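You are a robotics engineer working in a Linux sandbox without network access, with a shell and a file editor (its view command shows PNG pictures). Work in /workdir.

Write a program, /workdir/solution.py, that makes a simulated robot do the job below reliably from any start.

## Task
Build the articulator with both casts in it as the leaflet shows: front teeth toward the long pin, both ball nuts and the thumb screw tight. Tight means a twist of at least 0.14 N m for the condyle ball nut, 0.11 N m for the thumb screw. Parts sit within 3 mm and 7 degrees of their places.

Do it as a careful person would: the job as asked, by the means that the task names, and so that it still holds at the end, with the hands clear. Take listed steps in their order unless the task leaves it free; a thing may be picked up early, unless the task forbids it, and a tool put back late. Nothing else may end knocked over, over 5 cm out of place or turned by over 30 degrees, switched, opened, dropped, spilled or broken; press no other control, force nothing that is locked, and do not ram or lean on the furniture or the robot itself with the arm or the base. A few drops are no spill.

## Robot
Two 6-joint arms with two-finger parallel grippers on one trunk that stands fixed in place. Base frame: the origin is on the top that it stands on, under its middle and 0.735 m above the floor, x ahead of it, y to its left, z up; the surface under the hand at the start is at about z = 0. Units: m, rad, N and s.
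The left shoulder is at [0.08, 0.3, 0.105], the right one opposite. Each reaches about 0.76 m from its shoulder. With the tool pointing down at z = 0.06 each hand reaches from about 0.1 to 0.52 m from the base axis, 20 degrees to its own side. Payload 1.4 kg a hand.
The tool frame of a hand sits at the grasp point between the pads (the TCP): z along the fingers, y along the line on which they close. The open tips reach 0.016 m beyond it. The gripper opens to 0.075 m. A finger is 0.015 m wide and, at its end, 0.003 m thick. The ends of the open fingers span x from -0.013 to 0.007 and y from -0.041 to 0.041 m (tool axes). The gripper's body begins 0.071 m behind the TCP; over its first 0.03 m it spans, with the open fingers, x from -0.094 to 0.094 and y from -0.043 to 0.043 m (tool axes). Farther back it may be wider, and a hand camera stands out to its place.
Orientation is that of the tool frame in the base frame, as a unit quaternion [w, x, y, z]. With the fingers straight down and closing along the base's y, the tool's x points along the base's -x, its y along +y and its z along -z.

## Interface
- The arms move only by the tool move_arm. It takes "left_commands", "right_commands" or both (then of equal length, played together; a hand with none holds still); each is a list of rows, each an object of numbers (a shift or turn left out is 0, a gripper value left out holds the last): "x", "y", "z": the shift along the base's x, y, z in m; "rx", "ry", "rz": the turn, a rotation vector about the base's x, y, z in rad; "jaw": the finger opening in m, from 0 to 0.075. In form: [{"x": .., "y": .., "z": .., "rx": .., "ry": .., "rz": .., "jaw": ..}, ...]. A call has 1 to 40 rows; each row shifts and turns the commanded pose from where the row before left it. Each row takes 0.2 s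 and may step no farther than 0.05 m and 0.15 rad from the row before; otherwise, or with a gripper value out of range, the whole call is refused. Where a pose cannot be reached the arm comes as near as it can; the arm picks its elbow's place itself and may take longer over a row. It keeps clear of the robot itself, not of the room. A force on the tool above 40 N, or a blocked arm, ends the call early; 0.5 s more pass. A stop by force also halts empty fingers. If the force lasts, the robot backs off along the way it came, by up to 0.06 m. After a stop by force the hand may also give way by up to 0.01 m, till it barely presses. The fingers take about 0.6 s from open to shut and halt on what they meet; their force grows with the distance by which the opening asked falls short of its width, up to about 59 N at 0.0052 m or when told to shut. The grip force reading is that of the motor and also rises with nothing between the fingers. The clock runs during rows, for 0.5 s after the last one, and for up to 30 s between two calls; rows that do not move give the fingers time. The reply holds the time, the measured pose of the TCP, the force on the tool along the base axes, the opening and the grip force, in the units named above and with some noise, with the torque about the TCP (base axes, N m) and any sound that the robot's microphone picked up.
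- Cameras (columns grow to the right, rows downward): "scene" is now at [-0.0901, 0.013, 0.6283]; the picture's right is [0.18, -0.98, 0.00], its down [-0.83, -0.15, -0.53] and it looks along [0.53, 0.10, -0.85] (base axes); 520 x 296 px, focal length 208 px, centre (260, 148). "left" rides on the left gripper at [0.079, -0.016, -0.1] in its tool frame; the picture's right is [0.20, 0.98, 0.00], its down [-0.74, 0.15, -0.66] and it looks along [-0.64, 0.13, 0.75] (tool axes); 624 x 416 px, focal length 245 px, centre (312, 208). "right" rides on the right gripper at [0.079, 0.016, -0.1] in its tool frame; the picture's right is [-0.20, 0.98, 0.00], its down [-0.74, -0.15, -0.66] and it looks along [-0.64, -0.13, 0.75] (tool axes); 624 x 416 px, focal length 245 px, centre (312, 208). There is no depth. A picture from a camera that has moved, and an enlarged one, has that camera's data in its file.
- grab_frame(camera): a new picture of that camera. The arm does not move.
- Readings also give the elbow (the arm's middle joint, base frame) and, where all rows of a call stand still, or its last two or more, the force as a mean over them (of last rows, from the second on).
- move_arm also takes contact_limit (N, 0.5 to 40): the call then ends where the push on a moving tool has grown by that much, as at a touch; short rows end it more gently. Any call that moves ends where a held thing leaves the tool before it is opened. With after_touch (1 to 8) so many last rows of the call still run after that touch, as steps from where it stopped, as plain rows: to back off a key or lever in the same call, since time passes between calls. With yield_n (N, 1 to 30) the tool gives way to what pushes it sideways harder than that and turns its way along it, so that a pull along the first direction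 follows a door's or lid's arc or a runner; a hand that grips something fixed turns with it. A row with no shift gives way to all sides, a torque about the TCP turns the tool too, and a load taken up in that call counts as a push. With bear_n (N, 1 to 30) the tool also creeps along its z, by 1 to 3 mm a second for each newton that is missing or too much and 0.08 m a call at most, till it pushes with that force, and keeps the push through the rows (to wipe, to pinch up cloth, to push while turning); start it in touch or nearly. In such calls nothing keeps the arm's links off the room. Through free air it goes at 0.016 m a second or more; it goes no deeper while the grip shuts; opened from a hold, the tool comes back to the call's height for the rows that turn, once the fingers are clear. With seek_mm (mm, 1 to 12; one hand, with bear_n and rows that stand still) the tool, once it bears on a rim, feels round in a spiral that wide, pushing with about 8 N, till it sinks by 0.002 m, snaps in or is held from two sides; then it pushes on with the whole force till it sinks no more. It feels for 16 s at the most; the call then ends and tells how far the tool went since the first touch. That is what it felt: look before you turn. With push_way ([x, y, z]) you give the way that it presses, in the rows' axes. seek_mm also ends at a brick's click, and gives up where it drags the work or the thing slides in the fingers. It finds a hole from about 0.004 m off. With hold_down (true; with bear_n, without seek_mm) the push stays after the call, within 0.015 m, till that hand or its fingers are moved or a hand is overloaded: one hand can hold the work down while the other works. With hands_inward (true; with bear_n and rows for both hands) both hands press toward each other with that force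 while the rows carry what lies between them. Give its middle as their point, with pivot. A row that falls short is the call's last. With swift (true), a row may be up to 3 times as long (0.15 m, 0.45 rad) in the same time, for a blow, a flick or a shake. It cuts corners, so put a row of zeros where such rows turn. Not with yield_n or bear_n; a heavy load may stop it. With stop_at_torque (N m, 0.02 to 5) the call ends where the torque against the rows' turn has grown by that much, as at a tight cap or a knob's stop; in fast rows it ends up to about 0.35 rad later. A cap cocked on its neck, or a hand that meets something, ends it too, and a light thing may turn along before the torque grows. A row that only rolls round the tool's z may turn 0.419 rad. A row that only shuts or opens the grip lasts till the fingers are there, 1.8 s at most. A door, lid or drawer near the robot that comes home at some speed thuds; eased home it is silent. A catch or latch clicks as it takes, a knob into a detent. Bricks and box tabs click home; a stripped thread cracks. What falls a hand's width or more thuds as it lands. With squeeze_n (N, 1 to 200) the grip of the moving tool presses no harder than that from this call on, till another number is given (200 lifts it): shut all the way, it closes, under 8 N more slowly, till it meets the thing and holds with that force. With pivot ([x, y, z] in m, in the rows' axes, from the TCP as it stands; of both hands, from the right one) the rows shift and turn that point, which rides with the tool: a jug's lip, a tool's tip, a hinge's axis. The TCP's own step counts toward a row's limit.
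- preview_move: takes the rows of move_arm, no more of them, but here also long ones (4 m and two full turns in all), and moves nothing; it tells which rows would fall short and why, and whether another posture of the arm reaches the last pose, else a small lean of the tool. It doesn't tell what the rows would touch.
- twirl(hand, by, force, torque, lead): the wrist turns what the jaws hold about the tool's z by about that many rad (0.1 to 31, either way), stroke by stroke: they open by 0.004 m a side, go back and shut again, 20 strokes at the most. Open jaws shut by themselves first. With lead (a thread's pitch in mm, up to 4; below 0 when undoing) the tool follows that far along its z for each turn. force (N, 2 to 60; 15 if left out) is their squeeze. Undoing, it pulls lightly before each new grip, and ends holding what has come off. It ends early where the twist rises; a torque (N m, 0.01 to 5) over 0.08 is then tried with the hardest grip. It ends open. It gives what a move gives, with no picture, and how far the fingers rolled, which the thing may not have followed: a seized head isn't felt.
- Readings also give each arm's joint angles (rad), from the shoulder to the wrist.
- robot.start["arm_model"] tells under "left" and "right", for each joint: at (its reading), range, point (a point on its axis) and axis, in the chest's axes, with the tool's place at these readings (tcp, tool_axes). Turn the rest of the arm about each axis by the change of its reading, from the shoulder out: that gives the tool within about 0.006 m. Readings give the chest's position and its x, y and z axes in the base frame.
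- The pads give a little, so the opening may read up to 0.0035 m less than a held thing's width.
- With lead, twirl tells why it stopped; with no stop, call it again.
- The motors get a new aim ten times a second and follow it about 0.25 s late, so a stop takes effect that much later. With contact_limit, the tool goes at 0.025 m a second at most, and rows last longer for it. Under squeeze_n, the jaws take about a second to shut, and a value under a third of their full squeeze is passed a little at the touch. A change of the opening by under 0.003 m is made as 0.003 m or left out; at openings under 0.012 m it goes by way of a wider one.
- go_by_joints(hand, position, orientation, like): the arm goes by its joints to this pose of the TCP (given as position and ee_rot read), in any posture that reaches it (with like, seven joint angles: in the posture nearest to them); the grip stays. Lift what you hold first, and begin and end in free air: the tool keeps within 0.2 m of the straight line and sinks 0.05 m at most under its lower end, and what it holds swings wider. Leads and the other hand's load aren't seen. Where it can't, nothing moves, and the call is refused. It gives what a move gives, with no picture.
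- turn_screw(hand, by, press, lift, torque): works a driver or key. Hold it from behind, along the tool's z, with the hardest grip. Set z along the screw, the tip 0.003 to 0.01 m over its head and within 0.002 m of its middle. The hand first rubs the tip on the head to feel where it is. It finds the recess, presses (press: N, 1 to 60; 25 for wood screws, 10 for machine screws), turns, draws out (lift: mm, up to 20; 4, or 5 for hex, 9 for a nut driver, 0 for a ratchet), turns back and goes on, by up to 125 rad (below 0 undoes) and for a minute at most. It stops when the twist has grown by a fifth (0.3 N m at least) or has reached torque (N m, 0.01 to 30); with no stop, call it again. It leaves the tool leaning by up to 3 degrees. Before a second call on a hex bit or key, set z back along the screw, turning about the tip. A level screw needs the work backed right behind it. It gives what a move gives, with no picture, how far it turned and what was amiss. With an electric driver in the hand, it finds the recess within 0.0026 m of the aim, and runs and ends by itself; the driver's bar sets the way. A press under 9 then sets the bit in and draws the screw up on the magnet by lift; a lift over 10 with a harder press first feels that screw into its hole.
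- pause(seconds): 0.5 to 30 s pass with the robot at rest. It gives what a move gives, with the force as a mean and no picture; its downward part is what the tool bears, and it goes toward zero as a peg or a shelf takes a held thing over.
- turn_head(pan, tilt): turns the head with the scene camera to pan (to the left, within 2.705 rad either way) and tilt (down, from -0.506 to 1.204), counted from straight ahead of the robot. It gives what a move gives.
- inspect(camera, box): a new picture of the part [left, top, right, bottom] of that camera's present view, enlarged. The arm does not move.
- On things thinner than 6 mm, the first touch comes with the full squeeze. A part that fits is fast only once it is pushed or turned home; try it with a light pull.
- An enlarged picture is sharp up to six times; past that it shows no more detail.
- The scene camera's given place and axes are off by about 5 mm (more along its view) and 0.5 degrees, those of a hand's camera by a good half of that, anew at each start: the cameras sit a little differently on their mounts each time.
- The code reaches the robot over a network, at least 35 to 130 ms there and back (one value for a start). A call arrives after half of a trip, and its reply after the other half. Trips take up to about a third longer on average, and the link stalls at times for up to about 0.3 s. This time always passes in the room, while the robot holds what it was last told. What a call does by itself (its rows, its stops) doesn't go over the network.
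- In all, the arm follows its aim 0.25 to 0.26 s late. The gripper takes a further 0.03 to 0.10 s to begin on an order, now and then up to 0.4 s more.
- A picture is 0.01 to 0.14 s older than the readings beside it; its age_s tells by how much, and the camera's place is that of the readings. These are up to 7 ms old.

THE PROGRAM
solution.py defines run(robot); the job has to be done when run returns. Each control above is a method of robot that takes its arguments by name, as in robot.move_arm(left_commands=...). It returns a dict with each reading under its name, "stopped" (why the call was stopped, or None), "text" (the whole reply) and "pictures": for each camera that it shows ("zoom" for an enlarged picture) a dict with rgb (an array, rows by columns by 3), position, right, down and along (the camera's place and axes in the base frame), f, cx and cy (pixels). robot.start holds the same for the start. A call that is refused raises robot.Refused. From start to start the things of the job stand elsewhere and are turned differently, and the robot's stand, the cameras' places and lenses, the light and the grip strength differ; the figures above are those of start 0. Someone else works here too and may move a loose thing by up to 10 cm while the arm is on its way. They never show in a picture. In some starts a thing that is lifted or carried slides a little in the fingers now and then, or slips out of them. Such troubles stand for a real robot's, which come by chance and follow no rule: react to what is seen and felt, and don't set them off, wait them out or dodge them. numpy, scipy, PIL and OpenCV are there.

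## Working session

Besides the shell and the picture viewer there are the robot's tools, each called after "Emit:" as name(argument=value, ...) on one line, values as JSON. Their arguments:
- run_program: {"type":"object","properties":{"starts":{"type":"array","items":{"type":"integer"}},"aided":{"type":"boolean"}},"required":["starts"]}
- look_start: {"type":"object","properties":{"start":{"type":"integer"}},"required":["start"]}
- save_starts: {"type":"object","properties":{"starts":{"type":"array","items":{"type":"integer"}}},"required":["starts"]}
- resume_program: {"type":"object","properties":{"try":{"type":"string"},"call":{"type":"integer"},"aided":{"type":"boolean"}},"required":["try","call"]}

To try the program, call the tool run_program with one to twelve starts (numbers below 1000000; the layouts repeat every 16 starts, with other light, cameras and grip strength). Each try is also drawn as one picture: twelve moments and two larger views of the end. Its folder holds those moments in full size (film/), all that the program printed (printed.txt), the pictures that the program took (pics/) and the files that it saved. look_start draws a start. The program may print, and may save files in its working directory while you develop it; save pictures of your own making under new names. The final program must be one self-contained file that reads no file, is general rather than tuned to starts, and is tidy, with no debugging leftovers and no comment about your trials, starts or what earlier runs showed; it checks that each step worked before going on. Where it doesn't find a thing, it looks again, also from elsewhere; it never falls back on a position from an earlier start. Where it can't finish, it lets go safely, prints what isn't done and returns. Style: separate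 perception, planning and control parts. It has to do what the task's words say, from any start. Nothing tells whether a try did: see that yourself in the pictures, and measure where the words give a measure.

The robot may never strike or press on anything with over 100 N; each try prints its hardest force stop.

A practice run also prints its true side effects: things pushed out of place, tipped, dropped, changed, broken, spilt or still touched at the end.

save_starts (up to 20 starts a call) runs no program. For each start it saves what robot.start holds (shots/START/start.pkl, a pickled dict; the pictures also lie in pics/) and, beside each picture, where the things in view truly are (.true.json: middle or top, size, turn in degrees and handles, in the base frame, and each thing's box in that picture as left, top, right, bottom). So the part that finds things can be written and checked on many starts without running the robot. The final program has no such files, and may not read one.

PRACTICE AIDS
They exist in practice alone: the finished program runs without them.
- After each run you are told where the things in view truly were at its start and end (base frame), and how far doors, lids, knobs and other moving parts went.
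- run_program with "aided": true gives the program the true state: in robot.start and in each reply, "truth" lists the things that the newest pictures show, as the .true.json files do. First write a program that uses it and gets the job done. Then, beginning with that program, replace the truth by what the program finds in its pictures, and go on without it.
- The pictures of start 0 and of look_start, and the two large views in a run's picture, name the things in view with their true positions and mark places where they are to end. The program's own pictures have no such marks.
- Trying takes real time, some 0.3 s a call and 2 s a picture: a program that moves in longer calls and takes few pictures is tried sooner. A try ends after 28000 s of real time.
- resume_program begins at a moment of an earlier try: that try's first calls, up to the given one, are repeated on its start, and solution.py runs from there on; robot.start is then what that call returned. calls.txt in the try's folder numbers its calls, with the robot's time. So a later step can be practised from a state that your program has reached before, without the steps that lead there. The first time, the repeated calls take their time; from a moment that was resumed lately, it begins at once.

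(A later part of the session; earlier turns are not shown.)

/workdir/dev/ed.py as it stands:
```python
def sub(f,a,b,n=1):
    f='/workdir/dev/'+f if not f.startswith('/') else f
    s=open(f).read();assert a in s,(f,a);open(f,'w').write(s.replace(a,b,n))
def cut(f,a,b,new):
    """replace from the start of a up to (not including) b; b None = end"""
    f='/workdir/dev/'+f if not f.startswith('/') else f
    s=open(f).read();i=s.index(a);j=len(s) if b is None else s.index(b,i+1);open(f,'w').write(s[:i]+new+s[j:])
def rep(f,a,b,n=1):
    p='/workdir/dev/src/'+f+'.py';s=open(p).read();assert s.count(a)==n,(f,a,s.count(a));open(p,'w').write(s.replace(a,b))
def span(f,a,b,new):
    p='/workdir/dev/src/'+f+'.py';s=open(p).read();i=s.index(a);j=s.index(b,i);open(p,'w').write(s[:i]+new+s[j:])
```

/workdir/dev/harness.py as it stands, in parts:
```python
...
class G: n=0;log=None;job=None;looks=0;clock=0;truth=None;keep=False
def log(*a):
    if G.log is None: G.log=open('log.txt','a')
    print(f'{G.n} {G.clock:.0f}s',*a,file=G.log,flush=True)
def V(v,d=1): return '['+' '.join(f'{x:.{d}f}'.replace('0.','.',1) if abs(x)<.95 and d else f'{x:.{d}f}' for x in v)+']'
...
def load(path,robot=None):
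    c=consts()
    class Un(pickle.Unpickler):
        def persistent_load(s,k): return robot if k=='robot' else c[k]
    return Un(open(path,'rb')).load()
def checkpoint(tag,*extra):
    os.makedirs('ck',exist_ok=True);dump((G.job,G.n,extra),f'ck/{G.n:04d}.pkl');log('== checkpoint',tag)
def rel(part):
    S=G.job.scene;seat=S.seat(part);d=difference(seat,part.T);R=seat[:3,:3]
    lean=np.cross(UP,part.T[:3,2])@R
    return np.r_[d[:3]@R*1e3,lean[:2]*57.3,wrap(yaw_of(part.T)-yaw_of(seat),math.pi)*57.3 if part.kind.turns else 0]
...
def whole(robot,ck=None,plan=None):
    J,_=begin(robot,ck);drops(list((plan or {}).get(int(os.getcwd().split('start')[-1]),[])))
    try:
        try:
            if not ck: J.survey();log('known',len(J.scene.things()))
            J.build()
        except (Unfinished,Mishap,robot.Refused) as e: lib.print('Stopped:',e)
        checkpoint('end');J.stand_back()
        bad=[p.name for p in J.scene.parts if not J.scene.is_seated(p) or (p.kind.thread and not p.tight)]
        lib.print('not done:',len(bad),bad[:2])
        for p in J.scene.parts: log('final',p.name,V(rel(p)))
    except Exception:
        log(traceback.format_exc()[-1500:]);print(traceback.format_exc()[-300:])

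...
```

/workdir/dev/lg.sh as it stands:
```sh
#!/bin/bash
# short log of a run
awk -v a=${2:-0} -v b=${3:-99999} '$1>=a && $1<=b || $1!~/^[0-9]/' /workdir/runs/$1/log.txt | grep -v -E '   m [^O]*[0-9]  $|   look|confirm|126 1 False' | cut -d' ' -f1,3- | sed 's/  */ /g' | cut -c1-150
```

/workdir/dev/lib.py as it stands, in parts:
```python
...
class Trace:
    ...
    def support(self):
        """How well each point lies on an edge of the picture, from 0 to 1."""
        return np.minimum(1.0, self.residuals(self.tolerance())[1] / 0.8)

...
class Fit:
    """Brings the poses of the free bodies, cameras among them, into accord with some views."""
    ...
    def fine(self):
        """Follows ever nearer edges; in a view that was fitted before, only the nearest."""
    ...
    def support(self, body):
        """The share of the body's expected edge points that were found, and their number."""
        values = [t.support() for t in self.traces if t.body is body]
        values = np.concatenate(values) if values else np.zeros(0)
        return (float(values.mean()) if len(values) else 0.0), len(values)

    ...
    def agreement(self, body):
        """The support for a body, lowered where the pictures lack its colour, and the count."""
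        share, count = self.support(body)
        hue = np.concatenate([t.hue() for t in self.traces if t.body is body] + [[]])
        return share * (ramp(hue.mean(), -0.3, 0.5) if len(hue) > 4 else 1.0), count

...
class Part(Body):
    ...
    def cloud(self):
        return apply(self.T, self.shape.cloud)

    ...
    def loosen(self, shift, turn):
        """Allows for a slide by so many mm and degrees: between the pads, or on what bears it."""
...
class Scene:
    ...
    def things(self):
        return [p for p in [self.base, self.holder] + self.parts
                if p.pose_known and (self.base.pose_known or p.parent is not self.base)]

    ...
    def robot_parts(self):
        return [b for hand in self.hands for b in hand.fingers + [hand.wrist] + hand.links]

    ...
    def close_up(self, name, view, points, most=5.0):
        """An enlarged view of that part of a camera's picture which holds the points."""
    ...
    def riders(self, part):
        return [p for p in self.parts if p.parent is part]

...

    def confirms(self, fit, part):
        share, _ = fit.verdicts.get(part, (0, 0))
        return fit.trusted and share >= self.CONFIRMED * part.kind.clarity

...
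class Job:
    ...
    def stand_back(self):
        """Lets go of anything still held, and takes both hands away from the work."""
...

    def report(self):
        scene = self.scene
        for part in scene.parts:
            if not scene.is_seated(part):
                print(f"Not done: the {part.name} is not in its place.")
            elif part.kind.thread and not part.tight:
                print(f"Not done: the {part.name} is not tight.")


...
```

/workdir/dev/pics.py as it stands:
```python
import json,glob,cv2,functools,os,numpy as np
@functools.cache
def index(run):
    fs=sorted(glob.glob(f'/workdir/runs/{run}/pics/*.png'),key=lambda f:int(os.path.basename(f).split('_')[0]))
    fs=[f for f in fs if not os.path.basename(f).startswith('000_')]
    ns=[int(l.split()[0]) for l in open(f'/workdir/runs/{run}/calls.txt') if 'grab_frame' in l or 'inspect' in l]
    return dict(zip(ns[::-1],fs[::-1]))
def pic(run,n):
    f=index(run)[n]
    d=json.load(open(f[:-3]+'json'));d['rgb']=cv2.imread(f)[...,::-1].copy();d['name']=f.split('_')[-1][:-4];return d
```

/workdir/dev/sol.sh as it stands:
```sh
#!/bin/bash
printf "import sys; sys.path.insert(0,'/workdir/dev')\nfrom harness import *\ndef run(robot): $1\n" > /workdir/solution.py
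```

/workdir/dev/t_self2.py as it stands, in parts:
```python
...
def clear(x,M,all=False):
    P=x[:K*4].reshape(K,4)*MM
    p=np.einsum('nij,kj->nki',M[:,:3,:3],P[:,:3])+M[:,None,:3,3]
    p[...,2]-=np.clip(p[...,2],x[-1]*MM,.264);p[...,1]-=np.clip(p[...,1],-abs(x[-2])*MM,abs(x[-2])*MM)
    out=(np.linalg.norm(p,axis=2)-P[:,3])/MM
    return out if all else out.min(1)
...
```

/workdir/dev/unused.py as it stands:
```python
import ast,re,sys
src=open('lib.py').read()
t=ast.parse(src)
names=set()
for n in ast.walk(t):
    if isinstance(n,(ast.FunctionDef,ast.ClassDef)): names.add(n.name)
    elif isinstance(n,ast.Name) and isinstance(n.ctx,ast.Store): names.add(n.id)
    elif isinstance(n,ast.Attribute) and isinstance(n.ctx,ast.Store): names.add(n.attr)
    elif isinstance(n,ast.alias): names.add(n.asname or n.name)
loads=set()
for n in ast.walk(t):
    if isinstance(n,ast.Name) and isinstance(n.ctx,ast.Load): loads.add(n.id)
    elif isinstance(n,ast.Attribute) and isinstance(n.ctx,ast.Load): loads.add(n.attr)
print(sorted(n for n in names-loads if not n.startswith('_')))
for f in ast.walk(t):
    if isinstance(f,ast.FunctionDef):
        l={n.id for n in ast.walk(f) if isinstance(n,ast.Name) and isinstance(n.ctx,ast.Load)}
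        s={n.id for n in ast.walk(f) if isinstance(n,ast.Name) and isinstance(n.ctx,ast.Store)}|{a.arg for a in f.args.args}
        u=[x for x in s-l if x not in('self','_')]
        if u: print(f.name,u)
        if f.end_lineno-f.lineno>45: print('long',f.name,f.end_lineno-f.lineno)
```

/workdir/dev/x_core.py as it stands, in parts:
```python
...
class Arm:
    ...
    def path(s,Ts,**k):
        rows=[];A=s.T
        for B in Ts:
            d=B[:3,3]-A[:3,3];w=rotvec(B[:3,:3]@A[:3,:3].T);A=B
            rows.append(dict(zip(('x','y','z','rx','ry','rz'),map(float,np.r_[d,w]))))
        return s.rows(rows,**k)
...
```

```bash
cd /workdir/runs; for p in "incisal pin" "upper cast" "upper plate" "wax bite"; do echo $p; grep -h "final $p" 02[23]*/log.txt | sed 's/.*\[/[/' | awk 'length<40' | tr '\n' ' '; echo; done; cd ../dev; ./lg.sh 022_start62 380 560 | head -40; ./lg.sh 023_start71 790 930
```

```text
incisal pin
[-71.8 -56.4 70.5 .9 1.0 .0] [-.3 .3 1.0 .8 -.0 .0] [1.3 .3 1.0 .1 -1.0 .0] [.9 -.7 -.5 -.9 -.5 .0] [-.1 -.3 .8 -.2 .1 .0] [1.2 1.4 .4 .2 -.2 .0] [.2 .4 .2 .1 -.4 .0] [1.1 -2.7 .5 -.6 -.4 .0] [1.4 -.4 -.1 -1.0 -.2 .0] [-.1 -1.4 -.3 .0 -.5 .0] [.8 -1.0 1.1 .2 -.5 .0] [1.4 -1.5 .9 -.7 -1.0 .0] [-1.5 1.9 .6 1.0 1.1 .0] [-.1 .3 .3 .2 -.3 .0] [.4 1.0 .6 .8 -.1 .0] [.3 -.1 .6 .2 -.6 .0] [-4.7 -331.6 25.3 -.0 -50.6 .0] [-71.9 -54.7 70.6 .5 1.0 .0] [1.1 -1.6 .7 -1.5 -.6 .0] [.9 -.7 1.4 -.7 -.6 .0] [.5 .2 .9 .2 -.6 .0] [-1.6 -2.2 .9 -1.6 1.2 .0] [.8 -.4 .9 -.4 -.5 .0] [1.3 .4 .9 -.3 -.8 .0] 
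upper cast
[-184.9 -9.2 -3.3 .0 -.5 -.1] [-1.0 -.4 -.1 -.4 .1 -.7] [.7 .0 -.4 -.7 .3 -.4] [-.1 -.2 .3 -.4 .0 -1.4] [-.1 -.7 -.1 -.2 .1 -.1] [.3 -.2 .1 -.5 .2 -.8] [-1.2 -.1 .3 -.4 .0 -.1] [.7 -.4 -.1 -.1 .5 -.0] [-.3 .2 .1 -.4 .3 -.7] [.1 .2 .1 -.4 -.1 -.4] [-.1 .1 .1 -.2 .5 -.2] [-.6 .6 -.1 -.3 .8 1.2] [-.2 -.0 .4 -.2 -.3 -.8] [.1 .3 -.2 -.0 -.1 -.6] [.1 -.1 .1 .0 .0 -.5] [-1.3 -.0 .8 .2 -.0 -1.1] [-.8 .2 .5 -.2 .6 -.2] [-185.4 -10.1 -2.5 -.1 .1 .0] [-.5 1.3 -.0 .0 .1 -2.2] [-.9 .6 .2 .1 .9 -2.6] [-1.0 .5 -.3 -.1 .4 -1.3] [-.6 .9 1.0 .1 .2 -1.1] [-.6 -.6 -.7 .0 .3 .1] [-.6 .9 .2 .0 .1 -3.0] 
upper plate
[207.7 -289.9 -30.8 .1 -.1 -.1] [.6 -.1 .1 -.5 -.3 -.0] [.5 .9 -.4 -1.2 -.2 -.3] [.5 .7 -.2 -.2 -.4 .3] [.5 -.2 -.1 -.5 -.3 .3] [.1 .8 .1 -.6 .1 .9] [.7 .3 .2 -1.0 -.3 .6] [.3 .2 .1 -.9 .0 -.1] [.1 .7 -.3 -.5 -.1 1.1] [-1.4 -.0 .3 -.7 -.6 -.1] [1.2 -.0 -.1 -.2 .2 .2] [1.2 -.5 -.2 -.6 .1 -.2] [-.3 .2 -.4 -2.8 -.5 -1.9] [-.2 .2 -.3 -2.9 -.3 -.4] [-.4 .3 -.1 -.2 -.4 .9] [-.4 .0 -.6 -3.2 .7 -1.5] [1.0 -.8 -.2 -.4 -.0 .7] [207.6 -290.3 -30.9 .0 .1 -.1] [.1 .4 -.2 -.6 1.2 -.9] [.3 .0 .5 -2.8 .6 -2.1] [-.1 .3 -.1 -2.8 -.1 -.9] [.3 .4 -.2 -.7 .9 -1.6] [-.0 .2 -.7 -3.9 .5 -1.2] [-.1 .5 -.4 -.6 1.2 -.6] 
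wax bite
[90.2 .3 -30.6 -.1 .2 .4] [.1 .6 -.1 -.4 -.2 .3] [.2 -.8 .2 -.6 -.1 .6] [.3 -.0 .0 -.1 -.2 1.0] [-.1 -.4 -.2 -.2 -.1 .2] [.2 .2 -.4 -.4 .3 .2] [.5 -.1 .0 -.4 -.2 -.6] [-.2 .4 .0 .0 -.0 .2] [.3 -.0 -.1 -.5 .1 -.2] [.3 -.2 -.1 -.2 -.2 .4] [-.1 .6 -.2 -.1 .3 .2] [.8 .4 -.2 -.1 .2 -.1] [1.4 -.3 -.2 -.5 -.4 -1.1] [1.2 .9 -.6 -.4 -.2 -1.9] [.7 -.2 .0 .1 -.0 .4] [.3 -.4 -.8 -.9 -.9 -.8] [-.1 .6 .1 .1 .3 .3] [90.0 -.3 -30.5 .2 .0 -.2] [.7 .4 .0 -3.0 -.9 -.5] [.4 -.1 -.2 -.8 .7 .5] [1.1 -.5 .5 -.5 -.2 -.5] [1.7 .5 -1.2 -1.3 -.3 -.9] [.7 -.3 1.1 .4 -.4 -1.5] [1.1 -.3 .1 -2.1 -.5 .1] 
467 !! Trying again: the ball nut is not down and tight.
467 == checkpoint recover 
469 == checkpoint tighten ball nut
503 == after tighten ball nut [.5 -.1 -.4 .9 -.5 .0]
503 == checkpoint pick ball nut
503 grasp left tilt 10 heading 40 width 20/34 1s
517 == checkpoint place ball nut
794 == checkpoint place upper cast
814 catch_up upper cast [.2 .0 5.9 -.1 -2.1 -.1]
871 !! Trying again: the upper cast doesn't sit right.
871 == checkpoint recover 
876 verified [0.97 0.97] [364 20 71] [-.0 .1 1.0]
876 search upper cast [.27 .23 .20 .90 .90] True [361 22 95][-.0 .1 1.0]
876 == checkpoint pick upper cast
876 grasp right tilt 15 heading 82 width 60/74 0s
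918 == checkpoint pick upper cast
918 grasp right tilt 15 heading 80 width 60/74 0s
```

```bash
cd /workdir/dev; python3 - <<'E'
from ed import *
rep('g_scene','''    def confirms(self, fit, part):
''','''    def review(self):
        """Checks all that is on the articulator by the scene camera, once the hands are clear."""
        built = [self.base] + self.riders(self.base)
        for part in built:
            part.loosen(0.5 if part.kind.turns else 1.5, 0.3)
        view = self.close_up("scene", self.whole, np.concatenate([p.cloud() for p in built]), 6.0)
        fit = Fit([view], built, self.things() + self.robot_parts(), built + [self.head]).fine()
        for part in built:
            share, count = fit.support(part)
            part.pose_known &= share > self.MISSED or count < 25

    def confirms(self, fit, part):
''')
rep('j_job','''    def report(self):
        scene = self.scene
''','''    def report(self):
        scene = self.scene
        if scene.base.pose_known:
            scene.review()
''')
sub('harness.py','''        checkpoint('end');J.stand_back()
''','''        checkpoint('end');J.stand_back()
        for p in J.scene.parts: log('before',p.name,V(rel(p)))
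        checkpoint('review');J.report()
''')
E
python3 build.py; python3 unused.py; awk 'length>100' lib.py; grep -n "review" harness.py; ./sol.sh "whole(robot,plan={87:[(0,1,.6,0),(7,1,.5,0)],88:[(2,1,.7,0),(9,1,.7,0)],89:[(1,1,.85,0),(10,1,.7,0)],90:[(6,1,.5,0),(12,1,.4,0)],91:[(2,1,.95,0),(13,1,.5,0)],92:[(4,1,.8,0),(11,1,.6,0)],93:[(5,1,.6,0),(8,1,.8,0)],94:[(0,1,.2,0),(12,1,.85,0)]})"; cat ../solution.py
export OMP_NUM_THREADS=1 OPENBLAS_NUM_THREADS=1; cd /tmp; python3 - <<'E'
import sys;sys.path.insert(0,'/workdir/dev')
from harness import *
from pics import *
import glob
run='023_start72'
ck=sorted(glob.glob(f'/workdir/runs/{run}/ck/*.pkl'))[-1]
n=max(index(run))
class R:
    def inspect(s,camera,box): print(box);return {'pictures':{'zoom':pic(run,n)}}
J=G.job=load(ck,R())[0]
a=[rel(p) for p in J.scene.parts]
J.report()
for p,x in zip(J.scene.parts,a): print(p.name,V(x),V(rel(p)),p.pose_known)
E
```

```text
[]
21:            if name=='preview_move':
156:        checkpoint('review');J.report()
import sys; sys.path.insert(0,'/workdir/dev')
from harness import *
def run(robot): whole(robot,plan={87:[(0,1,.6,0),(7,1,.5,0)],88:[(2,1,.7,0),(9,1,.7,0)],89:[(1,1,.85,0),(10,1,.7,0)],90:[(6,1,.5,0),(12,1,.4,0)],91:[(2,1,.95,0),(13,1,.5,0)],92:[(4,1,.8,0),(11,1,.6,0)],93:[(5,1,.6,0),(8,1,.8,0)],94:[(0,1,.2,0),(12,1,.85,0)]})
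[197, 90, 328, 165]
pillar [.5 -.3 -.1 -.0 .5 .0] [.3 -.3 -.2 .1 .5 .0] True
pillar [.6 -.0 -.4 .1 .4 .0] [.6 -.0 -.4 .1 .4 .0] True
cross bar [.1 .6 -.5 -.0 -.0 -.2] [.1 .3 -.5 -.0 -.0 -.1] True
ball nut [.6 -.3 -.3 .1 -.4 .0] [.7 -.3 -.2 .1 -.4 .0] True
ball nut [.5 -.1 .0 .0 -.1 .0] [.5 -.1 .0 .0 -.1 .0] True
incisal table [.2 .3 .1 -.1 .1 .0] [.2 .3 .1 -.1 .1 .0] True
lower plate [-.0 -.3 -.0 -.5 .3 -.3] [-.0 -.3 -.0 -.5 .3 -.3] True
lower cast [-1.1 -.3 .3 -.1 .7 -.9] [-1.2 -.4 .3 -.1 .7 -.9] True
wax bite [1.7 .5 -1.2 -1.3 -.3 -.9] [1.7 .4 -1.2 -1.4 -.4 -.9] True
upper cast [-.6 .9 1.0 .1 .2 -1.1] [-.7 .9 1.1 .1 .3 -1.3] True
upper plate [.3 .4 -.2 -.7 .9 -1.6] [.3 .5 -.3 -.7 .9 -1.6] True
upper arm [.2 .6 -.6 .3 -.2 -.8] [.2 .6 -.5 .2 -.1 -.7] True
incisal pin [-1.6 -2.2 .9 -1.6 1.2 .0] [-1.6 -2.4 1.1 -1.6 1.1 .0] True
thumb screw [.4 .7 .5 1.7 -.3 .0] [.8 .6 .5 1.7 -.4 .0] True
```

Emit:
run_program(starts=[79,87,88,89,90,91,92,93,94,95,96,97])

```text
start 79: the program ran to its end; ended at 1986 s after 1327 calls; force stops 0; side effects: none; picture: runs/031_start79/film.png
truly, at the start (base frame, m): pillar middle [0.348, 0.42, 0.038], turned -102.0 degrees; pillar middle [0.336, 0.367, 0.038], turned -102.0 degrees; cross bar middle [0.513, 0.308, 0.021], turned -102.0 degrees; incisal table middle [0.207, -0.184, 0.014], turned -102.0 degrees; lower mounting plate middle [0.321, 0.298, 0.015], turned -102.0 degrees; lower cast middle [0.388, 0.192, 0.025], turned -102.0 degrees; wax bite middle [0.477, 0.173, 0.014], turned -102.0 degrees; upper cast middle [0.293, 0.202, 0.029], turned -102.0 degrees; upper mounting plate middle [0.437, -0.126, 0.021], turned -102.0 degrees; upper arm middle [0.33, -0.266, 0.025], turned -102.0 degrees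; incisal pin middle [0.185, -0.292, 0.064], turned -102.0 degrees; condyle ball nut middle [0.432, 0.387, 0.023], turned -102.0 degrees; condyle ball nut middle [0.421, 0.333, 0.023], turned -102.0 degrees; thumb screw middle [0.194, -0.242, 0.038], turned -102.0 degrees; articulator base middle [0.349, 0.047, 0.055], turned -102.0 degrees; articulator work board middle [0.354, 0.046, 0.019], turned -102.0 degrees
truly, at the end (base frame, m): pillar middle [0.406, -0.022, 0.051], turned -162.0 degrees; pillar middle [0.431, 0.085, 0.051], turned -141.0 degrees; cross bar middle [0.418, 0.032, 0.086], turned 77.0 degrees; incisal table middle [0.283, 0.062, 0.028], turned -41.0 degrees; lower cast middle [0.338, 0.049, 0.047], turned -104.0 degrees; wax bite middle [0.339, 0.05, 0.066], turned -105.0 degrees; upper cast middle [0.338, 0.051, 0.084], turned -106.0 degrees; upper mounting plate middle [0.341, 0.05, 0.106], turned -107.0 degrees; upper arm middle [0.348, 0.049, 0.119], turned -103.0 degrees; incisal pin middle [0.283, 0.063, 0.089], turned -57.0 degrees; condyle ball nut middle [0.43, 0.086, 0.106], turned -174.0 degrees; condyle ball nut middle [0.406, -0.022, 0.106], turned -160.0 degrees; thumb screw middle [0.341, 0.05, 0.121], turned -97.0 degrees
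1327 not done: 0 []

start 87: the program ran to its end; ended at 2091 s after 1496 calls; force stops 0; side effects: none; picture: runs/031_start87/film.png
truly, at the start (base frame, m): pillar middle [0.348, 0.393, 0.038], turned -100.0 degrees; pillar middle [0.338, 0.339, 0.038], turned -100.0 degrees; cross bar middle [0.517, 0.288, 0.021], turned -100.0 degrees; incisal table middle [0.231, -0.216, 0.014], turned -100.0 degrees; lower mounting plate middle [0.326, 0.27, 0.015], turned -100.0 degrees; lower cast middle [0.397, 0.166, 0.025], turned -100.0 degrees; wax bite middle [0.486, 0.151, 0.014], turned -100.0 degrees; upper cast middle [0.302, 0.173, 0.029], turned -100.0 degrees; upper mounting plate middle [0.459, -0.149, 0.021], turned -100.0 degrees; upper arm middle [0.357, -0.294, 0.025], turned -100.0 degrees; incisal pin middle [0.213, -0.325, 0.064], turned -100.0 degrees; condyle ball nut middle [0.434, 0.363, 0.023], turned -100.0 degrees; condyle ball nut middle [0.424, 0.309, 0.023], turned -100.0 degrees; thumb screw middle [0.221, -0.275, 0.038], turned -100.0 degrees; articulator base middle [0.364, 0.02, 0.055], turned -100.0 degrees; articulator work board middle [0.368, 0.019, 0.019], turned -100.0 degrees
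truly, at the end (base frame, m): pillar middle [0.444, 0.061, 0.051], turned -154.0 degrees; pillar middle [0.424, -0.047, 0.051], turned -122.0 degrees; cross bar middle [0.434, 0.008, 0.086], turned 79.0 degrees; incisal table middle [0.297, 0.033, 0.028], turned -74.0 degrees; lower cast middle [0.352, 0.022, 0.047], turned -100.0 degrees; wax bite middle [0.353, 0.022, 0.066], turned -102.0 degrees; upper cast middle [0.352, 0.022, 0.084], turned -103.0 degrees; upper mounting plate middle [0.354, 0.022, 0.106], turned -104.0 degrees; upper arm middle [0.362, 0.021, 0.119], turned -101.0 degrees; incisal pin middle [0.296, 0.033, 0.089], turned 8.0 degrees; condyle ball nut middle [0.443, 0.062, 0.106], turned -158.0 degrees; condyle ball nut middle [0.423, -0.047, 0.106], turned -161.0 degrees; thumb screw middle [0.354, 0.022, 0.121], turned -22.0 degrees
45 TEST DROP pillar
50 Trying again: the pillar slipped out of the fingers.
833 TEST DROP lower cast
838 Trying again: the lower cast slipped out of the fingers.
852 Trying again: the lower cast is not where it was.
933 Trying again: the wax bite slipped out of the fingers.
1496 Not done: the incisal pin is not in its place.
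1496 not done: 1 ['incisal pin']

start 88: the program ran to its end; ended at 1616 s after 1564 calls; force stops 0; side effects: none; picture: runs/031_start88/film.png
truly, at the start (base frame, m): cross bar middle [0.446, 0.397, 0.021], turned -91.0 degrees; incisal table middle [0.243, -0.145, 0.014], turned -91.0 degrees; lower mounting plate middle [0.26, 0.35, 0.015], turned -91.0 degrees; lower cast middle [0.347, 0.258, 0.025], turned -91.0 degrees; wax bite middle [0.437, 0.257, 0.014], turned -91.0 degrees; upper cast middle [0.252, 0.25, 0.029], turned -91.0 degrees; upper mounting plate middle [0.457, -0.044, 0.021], turned -91.0 degrees; upper arm middle [0.38, -0.202, 0.025], turned -91.0 degrees; incisal pin middle [0.242, -0.256, 0.064], turned -91.0 degrees; condyle ball nut middle [0.352, 0.458, 0.023], turned -91.0 degrees; condyle ball nut middle [0.351, 0.403, 0.023], turned -91.0 degrees; thumb screw middle [0.242, -0.205, 0.038], turned -91.0 degrees; articulator base middle [0.337, 0.108, 0.055], turned -91.0 degrees; articulator work board middle [0.342, 0.108, 0.019], turned -91.0 degrees; leaflet middle [0.605, 0.082, 0.133], turned -90.0 degrees
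truly, at the end (base frame, m): pillar middle [0.408, 0.164, 0.051], turned -148.0 degrees; pillar middle [0.407, 0.054, 0.051], turned -150.0 degrees; cross bar middle [0.407, 0.109, 0.086], turned 90.0 degrees; incisal table middle [0.268, 0.11, 0.028], turned -80.0 degrees; lower cast middle [0.325, 0.109, 0.047], turned -91.0 degrees; wax bite middle [0.326, 0.109, 0.066], turned -90.0 degrees; upper cast middle [0.315, 0.226, 0.025], turned 99.0 degrees; upper mounting plate middle [0.457, -0.043, 0.021], turned -91.0 degrees; upper arm middle [0.38, -0.202, 0.025], turned -91.0 degrees; incisal pin middle [0.241, -0.255, 0.064], turned -91.0 degrees; condyle ball nut middle [0.407, 0.164, 0.106], turned 174.0 degrees; condyle ball nut middle [0.407, 0.054, 0.106], turned 166.0 degrees; thumb screw middle [0.242, -0.205, 0.038], turned -91.0 degrees
194 TEST DROP cross bar
199 Trying again: the cross bar slipped out of the fingers.
275 Trying again: the ball nut slipped out of the fingers.
939 TEST DROP upper cast
944 Trying again: the upper cast slipped out of the fingers.
975 Trying again: the upper cast is not where it was.
1057 Trying again: no hand can bring the upper cast to its place.
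1132 Trying again: no hand can bring the upper cast to its place.
1205 Trying again: no hand can bring the upper cast to its place.
1268 Trying again: no hand can bring the upper cast to its place.
1336 Trying again: no hand can bring the upper cast to its place.
1410 Trying again: no hand can bring the upper cast to its place.
1485 Trying again: no hand can bring the upper cast to its place.
1559 Trying again: no hand can bring the upper cast to its place.
1561 Stopped: the upper cast could not be fitted
1564 Not done: the upper cast is not in its place.
1564 Not done: the upper plate is not in its place.
1564 Not done: the upper arm is not in its place.
1564 Not done: the incisal pin is not in its place.
1564 Not done: the thumb screw is not in its place.
1564 not done: 5 ['upper cast', 'upper plate']

start 89: the program ran to its end; ended at 1513 s after 7304 calls; force stops 0; side effects: none; picture: runs/031_start89/film.png
truly, at the start (base frame, m): pillar middle [0.323, 0.446, 0.038], turned -100.0 degrees; pillar middle [0.313, 0.392, 0.038], turned -100.0 degrees; cross bar middle [0.492, 0.339, 0.021], turned -100.0 degrees; incisal table middle [0.203, -0.162, 0.014], turned -100.0 degrees; lower mounting plate middle [0.301, 0.323, 0.015], turned -100.0 degrees; lower cast middle [0.371, 0.219, 0.025], turned -100.0 degrees; wax bite middle [0.46, 0.203, 0.014], turned -100.0 degrees; upper cast middle [0.276, 0.226, 0.029], turned -100.0 degrees; upper mounting plate middle [0.431, -0.097, 0.021], turned -100.0 degrees; upper arm middle [0.329, -0.241, 0.025], turned -100.0 degrees; incisal pin middle [0.184, -0.272, 0.064], turned -100.0 degrees; condyle ball nut middle [0.409, 0.415, 0.023], turned -100.0 degrees; condyle ball nut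 middle [0.399, 0.361, 0.023], turned -100.0 degrees; thumb screw middle [0.193, -0.221, 0.038], turned -100.0 degrees; articulator base middle [0.338, 0.072, 0.055], turned -100.0 degrees; articulator work board middle [0.342, 0.072, 0.019], turned -100.0 degrees
truly, at the end (base frame, m): pillar middle [0.397, 0.006, 0.052], turned -173.0 degrees; pillar middle [0.406, 0.185, 0.017], turned 169.0 degrees; cross bar middle [0.492, 0.339, 0.021], turned -100.0 degrees; incisal table middle [0.203, -0.162, 0.014], turned -100.0 degrees; lower mounting plate middle [0.301, 0.323, 0.015], turned -100.0 degrees; lower cast middle [0.371, 0.219, 0.025], turned -100.0 degrees; wax bite middle [0.465, 0.203, 0.014], turned -102.0 degrees; upper cast middle [0.276, 0.226, 0.029], turned -100.0 degrees; upper mounting plate middle [0.431, -0.097, 0.021], turned -100.0 degrees; upper arm middle [0.329, -0.241, 0.025], turned -100.0 degrees; incisal pin middle [0.184, -0.272, 0.064], turned -100.0 degrees; thumb screw middle [0.193, -0.221, 0.038], turned -100.0 degrees
94 TEST DROP pillar
99 Trying again: the pillar slipped out of the fingers.
881 Trying again: no hand can bring the pillar to its place.
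1664 Trying again: no hand can bring the pillar to its place.
2454 Trying again: no hand can bring the pillar to its place.
3263 Trying again: no hand can bring the pillar to its place.
4067 Trying again: no hand can bring the pillar to its place.
4875 Trying again: no hand can bring the pillar to its place.
5683 Trying again: no hand can bring the pillar to its place.
6492 Trying again: no hand can bring the pillar to its place.
7299 Trying again: no hand can bring the pillar to its place.
7301 Stopped: the pillar could not be fitted
7304 Not done: the pillar is not in its place.
7304 Not done: the cross bar is not in its place.
7304 Not done: the ball nut is not in its place.
7304 Not done: the ball nut is not in its place.
7304 Not done: the incisal table is not in its place.
7304 Not done: the lower plate is not in its place.
7304 Not done: the lower cast is not in its place.
7304 Not done: the wax bite is not in its place.
7304 Not done: the upper cast is not in its place.
7304 Not done: the upper plate is not in its place.
7304 Not done: the upper arm is not in its place.
7304 Not done: the incisal pin is not in its place.
7304 Not done: the thumb screw is not in its place.
7304 not done: 13 ['pillar', 'cross bar']

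start 90: the program did not end by itself; ended at 5679 s after 4426 calls; force stops 1, the hardest at 40 N; side effects: art plate low is still touched; picture: runs/031_start90/film.png
truly, at the start (base frame, m): pillar middle [0.154, 0.513, 0.038], turned -78.0 degrees; pillar middle [0.165, 0.459, 0.038], turned -78.0 degrees; cross bar middle [0.35, 0.477, 0.021], turned -78.0 degrees; incisal table middle [0.27, -0.096, 0.014], turned -78.0 degrees; lower cast middle [0.284, 0.32, 0.025], turned -78.0 degrees; wax bite middle [0.372, 0.339, 0.014], turned -78.0 degrees; upper cast middle [0.193, 0.291, 0.029], turned -78.0 degrees; upper mounting plate middle [0.457, 0.05, 0.021], turned -78.0 degrees; upper arm middle [0.416, -0.122, 0.025], turned -78.0 degrees; incisal pin middle [0.293, -0.205, 0.064], turned -78.0 degrees; condyle ball nut middle [0.245, 0.517, 0.023], turned -78.0 degrees; thumb screw middle [0.282, -0.155, 0.038], turned -78.0 degrees; articulator base middle [0.307, 0.172, 0.055], turned -78.0 degrees; leaflet middle [0.562, 0.236, 0.133], turned -78.0 degrees; articulator work board middle [0.311, 0.173, 0.019], turned -78.0 degrees
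truly, at the end (base frame, m): pillar middle [0.385, 0.108, 0.051], turned 156.0 degrees; pillar middle [0.391, 0.219, 0.051], turned 166.0 degrees; cross bar middle [0.388, 0.163, 0.086], turned 87.0 degrees; incisal table middle [0.249, 0.171, 0.028], turned -96.0 degrees; lower mounting plate middle [0.308, 0.168, 0.029], turned -93.0 degrees; lower cast middle [0.285, 0.321, 0.025], turned -78.0 degrees; wax bite middle [0.373, 0.339, 0.014], turned -78.0 degrees; upper cast middle [0.194, 0.292, 0.029], turned -78.0 degrees; upper mounting plate middle [0.458, 0.05, 0.021], turned -78.0 degrees; upper arm middle [0.417, -0.122, 0.025], turned -78.0 degrees; incisal pin middle [0.293, -0.204, 0.064], turned -78.0 degrees; condyle ball nut middle [0.391, 0.218, 0.106], turned -177.0 degrees; condyle ball nut middle [0.384, 0.109, 0.106], turned -150.0 degrees; thumb screw middle [0.283, -0.155, 0.038], turned -78.0 degrees; articulator base middle [0.318, 0.167, 0.055], turned -93.0 degrees; articulator work board middle [0.312, 0.173, 0.019], turned -78.0 degrees
766 TEST DROP lower plate
771 Trying again: the lower plate slipped out of the fingers.
1038 Trying again: the lower plate doesn't go on.
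1346 Trying again: the lower plate doesn't go on.
3029 Trying again: the lower plate doesn't go on.

start 91: the program ran to its end; ended at 375 s after 850 calls; force stops 0; side effects: none; picture: runs/031_start91/film.png
truly, at the start (base frame, m): pillar middle [0.209, 0.507, 0.038], turned -83.0 degrees; pillar middle [0.216, 0.452, 0.038], turned -83.0 degrees; cross bar middle [0.402, 0.454, 0.021], turned -83.0 degrees; incisal table middle [0.273, -0.11, 0.014], turned -83.0 degrees; lower mounting plate middle [0.224, 0.383, 0.015], turned -83.0 degrees; lower cast middle [0.322, 0.304, 0.025], turned -83.0 degrees; wax bite middle [0.412, 0.315, 0.014], turned -83.0 degrees; upper cast middle [0.229, 0.283, 0.029], turned -83.0 degrees; upper mounting plate middle [0.472, 0.02, 0.021], turned -83.0 degrees; upper arm middle [0.417, -0.148, 0.025], turned -83.0 degrees; incisal pin middle [0.287, -0.22, 0.064], turned -83.0 degrees; condyle ball nut middle [0.3, 0.503, 0.023], turned -83.0 degrees; condyle ball nut middle [0.307, 0.448, 0.023], turned -83.0 degrees; thumb screw middle [0.28, -0.169, 0.038], turned -83.0 degrees
truly, at the end (base frame, m): pillar middle [0.396, 0.217, 0.052], turned -152.0 degrees; pillar middle [0.408, 0.108, 0.052], turned -150.0 degrees; cross bar middle [0.362, 0.19, 0.025], turned 110.0 degrees; incisal table middle [0.273, -0.11, 0.014], turned -83.0 degrees; lower mounting plate middle [0.224, 0.383, 0.015], turned -83.0 degrees; lower cast middle [0.322, 0.304, 0.025], turned -83.0 degrees; wax bite middle [0.412, 0.315, 0.014], turned -83.0 degrees; upper cast middle [0.229, 0.283, 0.029], turned -83.0 degrees; upper mounting plate middle [0.472, 0.02, 0.021], turned -83.0 degrees; upper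 arm middle [0.417, -0.148, 0.025], turned -83.0 degrees; incisal pin middle [0.287, -0.22, 0.064], turned -83.0 degrees; condyle ball nut middle [0.3, 0.503, 0.023], turned -83.0 degrees; condyle ball nut middle [0.307, 0.448, 0.023], turned -83.0 degrees; thumb screw middle [0.28, -0.169, 0.038], turned -83.0 degrees
160 TEST DROP cross bar
165 Trying again: the cross bar slipped out of the fingers.
241 Trying again: no hand can bring the cross bar to its place.
317 Trying again: no hand can bring the cross bar to its place.
393 Trying again: no hand can bring the cross bar to its place.
469 Trying again: no hand can bring the cross bar to its place.
545 Trying again: no hand can bring the cross bar to its place.
621 Trying again: no hand can bring the cross bar to its place.
697 Trying again: no hand can bring the cross bar to its place.
769 Trying again: no hand can bring the cross bar to its place.
845 Trying again: no hand can bring the cross bar to its place.
847 Stopped: the cross bar could not be fitted
850 Not done: the cross bar is not in its place.
850 Not done: the ball nut is not in its place.
850 Not done: the ball nut is not in its place.
850 Not done: the incisal table is not in its place.
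850 Not done: the lower plate is not in its place.
850 Not done: the lower cast is not in its place.
850 Not done: the wax bite is not in its place.
850 Not done: the upper cast is not in its place.
850 Not done: the upper plate is not in its place.
850 Not done: the upper arm is not in its place.
850 Not done: the incisal pin is not in its place.
850 Not done: the thumb screw is not in its place.
850 not done: 12 ['cross bar', 'ball nut']

start 92: the program ran to its end; ended at 1400 s after 4254 calls; force stops 0; side effects: none; picture: runs/031_start92/film.png
truly, at the start (base frame, m): pillar middle [0.237, 0.487, 0.038], turned -85.0 degrees; cross bar middle [0.429, 0.429, 0.021], turned -85.0 degrees; incisal table middle [0.283, -0.131, 0.014], turned -85.0 degrees; lower mounting plate middle [0.249, 0.363, 0.015], turned -85.0 degrees; lower cast middle [0.345, 0.281, 0.025], turned -85.0 degrees; wax bite middle [0.434, 0.29, 0.014], turned -85.0 degrees; upper cast middle [0.251, 0.263, 0.029], turned -85.0 degrees; upper mounting plate middle [0.486, -0.007, 0.021], turned -85.0 degrees; upper arm middle [0.426, -0.173, 0.025], turned -85.0 degrees; incisal pin middle [0.294, -0.239, 0.064], turned -84.0 degrees; condyle ball nut middle [0.328, 0.48, 0.023], turned -85.0 degrees; condyle ball nut middle [0.333, 0.426, 0.023], turned -85.0 degrees; thumb screw middle [0.289, -0.191, 0.038], turned -85.0 degrees; articulator base middle [0.351, 0.131, 0.055], turned -85.0 degrees; articulator work board middle [0.355, 0.131, 0.019], turned -85.0 degrees; leaflet middle [0.612, 0.145, 0.133], turned -85.0 degrees
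truly, at the end (base frame, m): pillar middle [0.415, 0.192, 0.052], turned -142.0 degrees; pillar middle [0.426, 0.083, 0.051], turned -139.0 degrees; cross bar middle [0.42, 0.138, 0.086], turned 95.0 degrees; incisal table middle [0.284, -0.131, 0.014], turned -85.0 degrees; lower mounting plate middle [0.249, 0.363, 0.015], turned -85.0 degrees; lower cast middle [0.345, 0.281, 0.025], turned -85.0 degrees; wax bite middle [0.434, 0.29, 0.014], turned -85.0 degrees; upper cast middle [0.251, 0.263, 0.029], turned -85.0 degrees; upper mounting plate middle [0.486, -0.007, 0.021], turned -85.0 degrees; upper arm middle [0.426, -0.173, 0.025], turned -85.0 degrees; incisal pin middle [0.294, -0.239, 0.064], turned -84.0 degrees; condyle ball nut middle [0.425, 0.083, 0.106], turned -152.0 degrees; condyle ball nut middle [0.389, 0.248, 0.017], turned 95.0 degrees; thumb screw middle [0.289, -0.191, 0.038], turned -85.0 degrees
423 TEST DROP ball nut
428 Trying again: the ball nut slipped out of the fingers.
855 Trying again: no hand can bring the ball nut to its place.
1268 Trying again: no hand can bring the ball nut to its place.
1680 Trying again: no hand can bring the ball nut to its place.
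2096 Trying again: no hand can bring the ball nut to its place.
2520 Trying again: no hand can bring the ball nut to its place.
2948 Trying again: no hand can bring the ball nut to its place.
3377 Trying again: no hand can bring the ball nut to its place.
3809 Trying again: no hand can bring the ball nut to its place.
4249 Trying again: no hand can bring the ball nut to its place.
4251 Stopped: the ball nut could not be fitted
4254 Not done: the ball nut is not in its place.
4254 Not done: the incisal table is not in its place.
4254 Not done: the lower plate is not in its place.
4254 Not done: the lower cast is not in its place.
4254 Not done: the wax bite is not in its place.
4254 Not done: the upper cast is not in its place.
4254 Not done: the upper plate is not in its place.
4254 Not done: the upper arm is not in its place.
4254 Not done: the incisal pin is not in its place.
4254 Not done: the thumb screw is not in its place.
4254 not done: 10 ['ball nut', 'incisal table']

start 93: the program ran to its end; ended at 1342 s after 1559 calls; force stops 0; side effects: none; picture: runs/031_start93/film.png
truly, at the start (base frame, m): pillar middle [0.228, 0.485, 0.038], turned -84.0 degrees; cross bar middle [0.42, 0.429, 0.021], turned -84.0 degrees; incisal table middle [0.28, -0.133, 0.014], turned -84.0 degrees; lower mounting plate middle [0.241, 0.361, 0.015], turned -84.0 degrees; lower cast middle [0.337, 0.28, 0.025], turned -84.0 degrees; wax bite middle [0.427, 0.289, 0.014], turned -84.0 degrees; upper cast middle [0.244, 0.26, 0.029], turned -84.0 degrees; upper mounting plate middle [0.482, -0.007, 0.021], turned -84.0 degrees; upper arm middle [0.423, -0.174, 0.025], turned -84.0 degrees; incisal pin middle [0.292, -0.243, 0.064], turned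 -84.0 degrees; condyle ball nut middle [0.319, 0.479, 0.023], turned -84.0 degrees; condyle ball nut middle [0.325, 0.424, 0.023], turned -84.0 degrees; thumb screw middle [0.286, -0.193, 0.038], turned -84.0 degrees; articulator base middle [0.345, 0.13, 0.055], turned -84.0 degrees; articulator work board middle [0.349, 0.13, 0.019], turned -84.0 degrees; leaflet middle [0.609, 0.191, 0.133], turned -87.0 degrees
truly, at the end (base frame, m): pillar middle [0.41, 0.192, 0.051], turned -154.0 degrees; pillar middle [0.421, 0.083, 0.051], turned -136.0 degrees; cross bar middle [0.415, 0.138, 0.086], turned 96.0 degrees; incisal table middle [0.276, 0.124, 0.028], turned -115.0 degrees; lower cast middle [0.333, 0.129, 0.047], turned -84.0 degrees; wax bite middle [0.275, 0.184, 0.014], turned 169.0 degrees; upper cast middle [0.244, 0.261, 0.029], turned -84.0 degrees; upper mounting plate middle [0.482, -0.007, 0.021], turned -84.0 degrees; upper arm middle [0.423, -0.174, 0.025], turned -84.0 degrees; incisal pin middle [0.291, -0.242, 0.064], turned -84.0 degrees; condyle ball nut middle [0.421, 0.083, 0.106], turned -155.0 degrees; condyle ball nut middle [0.409, 0.192, 0.106], turned -124.0 degrees; thumb screw middle [0.286, -0.193, 0.038], turned -84.0 degrees
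634 TEST DROP incisal table
639 Trying again: the incisal table slipped out of the fingers.
843 TEST DROP wax bite
848 Trying again: the wax bite slipped out of the fingers.
926 Trying again: no hand can bring the wax bite to its place.
1004 Trying again: no hand can bring the wax bite to its place.
1082 Trying again: no hand can bring the wax bite to its place.
1164 Trying again: no hand can bring the wax bite to its place.
1242 Trying again: no hand can bring the wax bite to its place.
1320 Trying again: no hand can bring the wax bite to its place.
1398 Trying again: no hand can bring the wax bite to its place.
1476 Trying again: no hand can bring the wax bite to its place.
1554 Trying again: no hand can bring the wax bite to its place.
1556 Stopped: the wax bite could not be fitted
1559 Not done: the wax bite is not in its place.
1559 Not done: the upper cast is not in its place.
1559 Not done: the upper plate is not in its place.
1559 Not done: the upper arm is not in its place.
1559 Not done: the incisal pin is not in its place.
1559 Not done: the thumb screw is not in its place.
1559 not done: 6 ['wax bite', 'upper cast']

start 94: the program ran to its end; ended at 2543 s after 3523 calls; force stops 0; side effects: none; picture: runs/031_start94/film.png
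truly, at the start (base frame, m): pillar middle [0.213, 0.513, 0.038], turned -83.0 degrees; pillar middle [0.22, 0.458, 0.038], turned -83.0 degrees; cross bar middle [0.406, 0.462, 0.021], turned -83.0 degrees; incisal table middle [0.283, -0.103, 0.014], turned -83.0 degrees; lower mounting plate middle [0.229, 0.389, 0.015], turned -83.0 degrees; lower cast middle [0.328, 0.311, 0.025], turned -83.0 degrees; wax bite middle [0.417, 0.323, 0.014], turned -83.0 degrees; upper cast middle [0.235, 0.289, 0.029], turned -83.0 degrees; upper mounting plate middle [0.481, 0.028, 0.021], turned -83.0 degrees; upper arm middle [0.427, -0.14, 0.025], turned -83.0 degrees; incisal pin middle [0.298, -0.213, 0.064], turned -83.0 degrees; condyle ball nut middle [0.304, 0.51, 0.023], turned -83.0 degrees; condyle ball nut middle [0.311, 0.455, 0.023], turned -83.0 degrees; thumb screw middle [0.291, -0.163, 0.038], turned -83.0 degrees
truly, at the end (base frame, m): pillar middle [0.418, 0.117, 0.051], turned -124.0 degrees; pillar middle [0.404, 0.226, 0.051], turned -118.0 degrees; cross bar middle [0.41, 0.171, 0.086], turned 97.0 degrees; incisal table middle [0.272, 0.154, 0.028], turned -65.0 degrees; lower cast middle [0.328, 0.16, 0.047], turned -85.0 degrees; wax bite middle [0.328, 0.161, 0.066], turned -85.0 degrees; upper cast middle [0.327, 0.161, 0.084], turned -84.0 degrees; upper mounting plate middle [0.33, 0.161, 0.106], turned -84.0 degrees; upper arm middle [0.339, 0.162, 0.12], turned -83.0 degrees; incisal pin middle [0.221, 0.182, 0.014], turned 55.0 degrees; condyle ball nut middle [0.403, 0.226, 0.106], turned -126.0 degrees; condyle ball nut middle [0.417, 0.117, 0.106], turned -140.0 degrees; thumb screw middle [0.291, -0.163, 0.038], turned -83.0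 degrees
58 TEST DROP pillar
63 Trying again: the pillar slipped out of the fingers.
1457 TEST DROP incisal pin
1462 Trying again: the incisal pin slipped out of the fingers.
1694 Trying again: no hand can bring the incisal pin to its place.
1929 Trying again: no hand can bring the incisal pin to its place.
2164 Trying again: no hand can bring the incisal pin to its place.
2399 Trying again: no hand can bring the incisal pin to its place.
2634 Trying again: no hand can bring the incisal pin to its place.
2821 Trying again: the left arm stopped short.
3056 Trying again: no hand can bring the incisal pin to its place.
3291 Trying again: no hand can bring the incisal pin to its place.
3518 Trying again: no hand can bring the incisal pin to its place.
3520 Stopped: the incisal pin could not be fitted
3523 Not done: the incisal pin is not in its place.
3523 Not done: the thumb screw is not in its place.
3523 not done: 2 ['incisal pin', 'thumb screw']

start 95: the program ran to its end; ended at 1927 s after 1317 calls; force stops 0; side effects: none; picture: runs/031_start95/film.png
truly, at the start (base frame, m): pillar middle [0.348, 0.42, 0.038], turned -102.0 degrees; pillar middle [0.336, 0.367, 0.038], turned -102.0 degrees; cross bar middle [0.513, 0.308, 0.021], turned -102.0 degrees; incisal table middle [0.207, -0.184, 0.014], turned -102.0 degrees; lower mounting plate middle [0.321, 0.298, 0.015], turned -102.0 degrees; lower cast middle [0.388, 0.192, 0.025], turned -102.0 degrees; wax bite middle [0.477, 0.173, 0.014], turned -102.0 degrees; upper cast middle [0.293, 0.202, 0.029], turned -102.0 degrees; upper mounting plate middle [0.437, -0.126, 0.021], turned -102.0 degrees; upper arm middle [0.33, -0.266, 0.025], turned -102.0 degrees; incisal pin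 middle [0.185, -0.292, 0.064], turned -102.0 degrees; condyle ball nut middle [0.432, 0.387, 0.023], turned -102.0 degrees; condyle ball nut middle [0.421, 0.333, 0.023], turned -102.0 degrees; thumb screw middle [0.194, -0.242, 0.038], turned -102.0 degrees; articulator base middle [0.349, 0.047, 0.055], turned -102.0 degrees; articulator work board middle [0.354, 0.046, 0.019], turned -102.0 degrees
truly, at the end (base frame, m): pillar middle [0.43, 0.085, 0.051], turned -148.0 degrees; pillar middle [0.406, -0.022, 0.051], turned -156.0 degrees; cross bar middle [0.418, 0.032, 0.086], turned 77.0 degrees; incisal table middle [0.283, 0.062, 0.028], turned -57.0 degrees; lower cast middle [0.338, 0.049, 0.047], turned -104.0 degrees; wax bite middle [0.338, 0.05, 0.066], turned -106.0 degrees; upper cast middle [0.338, 0.05, 0.084], turned -106.0 degrees; upper mounting plate middle [0.34, 0.05, 0.106], turned -107.0 degrees; upper arm middle [0.348, 0.049, 0.119], turned -103.0 degrees; incisal pin middle [0.283, 0.064, 0.089], turned -56.0 degrees; condyle ball nut middle [0.406, -0.022, 0.106], turned -159.0 degrees; condyle ball nut middle [0.43, 0.085, 0.106], turned -130.0 degrees; thumb screw middle [0.34, 0.05, 0.121], turned -86.0 degrees
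1317 not done: 0 []

start 96: the program ran to its end; ended at 1957 s after 1302 calls; force stops 0; side effects: none; picture: runs/031_start96/film.png
truly, at the start (base frame, m): pillar middle [0.317, 0.446, 0.038], turned -96.0 degrees; pillar middle [0.311, 0.391, 0.038], turned -96.0 degrees; cross bar middle [0.494, 0.353, 0.021], turned -96.0 degrees; incisal table middle [0.246, -0.17, 0.014], turned -96.0 degrees; lower mounting plate middle [0.305, 0.321, 0.015], turned -96.0 degrees; lower cast middle [0.383, 0.223, 0.025], turned -96.0 degrees; wax bite middle [0.473, 0.215, 0.014], turned -96.0 degrees; upper cast middle [0.288, 0.222, 0.029], turned -96.0 degrees; upper mounting plate middle [0.468, -0.087, 0.021], turned -96.0 degrees; upper arm middle [0.378, -0.239, 0.025], turned -96.0 degrees; incisal pin middle [0.236, -0.281, 0.064], turned -96.0 degrees; condyle ball nut middle [0.405, 0.422, 0.023], turned -96.0 degrees; condyle ball nut middle [0.4, 0.367, 0.023], turned -96.0 degrees; thumb screw middle [0.24, -0.23, 0.038], turned -96.0 degrees; articulator base middle [0.361, 0.074, 0.055], turned -96.0 degrees; articulator work board middle [0.366, 0.074, 0.019], turned -96.0 degrees
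truly, at the end (base frame, m): pillar middle [0.436, 0.123, 0.051], turned -135.0 degrees; pillar middle [0.427, 0.014, 0.051], turned -153.0 degrees; cross bar middle [0.431, 0.069, 0.086], turned 85.0 degrees; incisal table middle [0.292, 0.081, 0.028], turned -64.0 degrees; lower cast middle [0.35, 0.076, 0.047], turned -96.0 degrees; wax bite middle [0.35, 0.077, 0.066], turned -97.0 degrees; upper cast middle [0.35, 0.077, 0.084], turned -98.0 degrees; upper mounting plate middle [0.352, 0.077, 0.106], turned -99.0 degrees; upper arm middle [0.359, 0.076, 0.119], turned -96.0 degrees; incisal pin middle [0.293, 0.083, 0.089], turned -19.0 degrees; condyle ball nut middle [0.436, 0.124, 0.106], turned -155.0 degrees; condyle ball nut middle [0.426, 0.014, 0.106], turned -146.0 degrees; thumb screw middle [0.352, 0.077, 0.121], turned -37.0 degrees
1302 not done: 0 []

start 97: the program ran to its end; ended at 1452 s after 1542 calls; force stops 0; side effects: none; picture: runs/031_start97/film.png
truly, at the start (base frame, m): pillar middle [0.312, 0.458, 0.038], turned -95.0 degrees; pillar middle [0.307, 0.403, 0.038], turned -95.0 degrees; cross bar middle [0.49, 0.368, 0.021], turned -95.0 degrees; incisal table middle [0.251, -0.159, 0.014], turned -95.0 degrees; lower mounting plate middle [0.301, 0.333, 0.015], turned -95.0 degrees; lower cast middle [0.382, 0.236, 0.025], turned -95.0 degrees; wax bite middle [0.471, 0.229, 0.014], turned -95.0 degrees; upper cast middle [0.286, 0.234, 0.029], turned -95.0 degrees; upper mounting plate middle [0.471, -0.072, 0.021], turned -95.0 degrees; upper arm middle [0.384, -0.225, 0.025], turned -95.0 degrees; incisal pin middle [0.242, -0.27, 0.064], turned -95.0 degrees; condyle ball nut middle [0.4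, 0.435, 0.023], turned -95.0 degrees; condyle ball nut middle [0.396, 0.381, 0.023], turned -95.0 degrees; thumb screw middle [0.246, -0.219, 0.038], turned -95.0 degrees; articulator base middle [0.362, 0.087, 0.055], turned -95.0 degrees; articulator work board middle [0.366, 0.087, 0.019], turned -95.0 degrees
truly, at the end (base frame, m): pillar middle [0.436, 0.138, 0.051], turned -135.0 degrees; pillar middle [0.428, 0.028, 0.051], turned -146.0 degrees; cross bar middle [0.432, 0.084, 0.086], turned 85.0 degrees; incisal table middle [0.293, 0.094, 0.028], turned -66.0 degrees; lower cast middle [0.349, 0.09, 0.047], turned -94.0 degrees; wax bite middle [0.396, 0.17, 0.02], turned -60.0 degrees; upper cast middle [0.286, 0.234, 0.029], turned -95.0 degrees; upper mounting plate middle [0.471, -0.072, 0.021], turned -95.0 degrees; upper arm middle [0.384, -0.225, 0.025], turned -95.0 degrees; incisal pin middle [0.241, -0.269, 0.064], turned -95.0 degrees; condyle ball nut middle [0.428, 0.029, 0.106], turned -166.0 degrees; condyle ball nut middle [0.435, 0.138, 0.106], turned -149.0 degrees; thumb screw middle [0.246, -0.219, 0.038], turned -95.0 degrees
787 Trying again: the wax bite slipped out of the fingers.
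873 Trying again: no hand can bring the wax bite to its place.
959 Trying again: no hand can bring the wax bite to its place.
1041 Trying again: no hand can bring the wax bite to its place.
1123 Trying again: no hand can bring the wax bite to its place.
1205 Trying again: no hand can bring the wax bite to its place.
1291 Trying again: no hand can bring the wax bite to its place.
1373 Trying again: no hand can bring the wax bite to its place.
1455 Trying again: no hand can bring the wax bite to its place.
1537 Trying again: no hand can bring the wax bite to its place.
1539 Stopped: the wax bite could not be fitted
1542 Not done: the wax bite is not in its place.
1542 Not done: the upper cast is not in its place.
1542 Not done: the upper plate is not in its place.
1542 Not done: the upper arm is not in its place.
1542 Not done: the incisal pin is not in its place.
1542 Not done: the thumb screw is not in its place.
1542 not done: 6 ['wax bite', 'upper cast']
```

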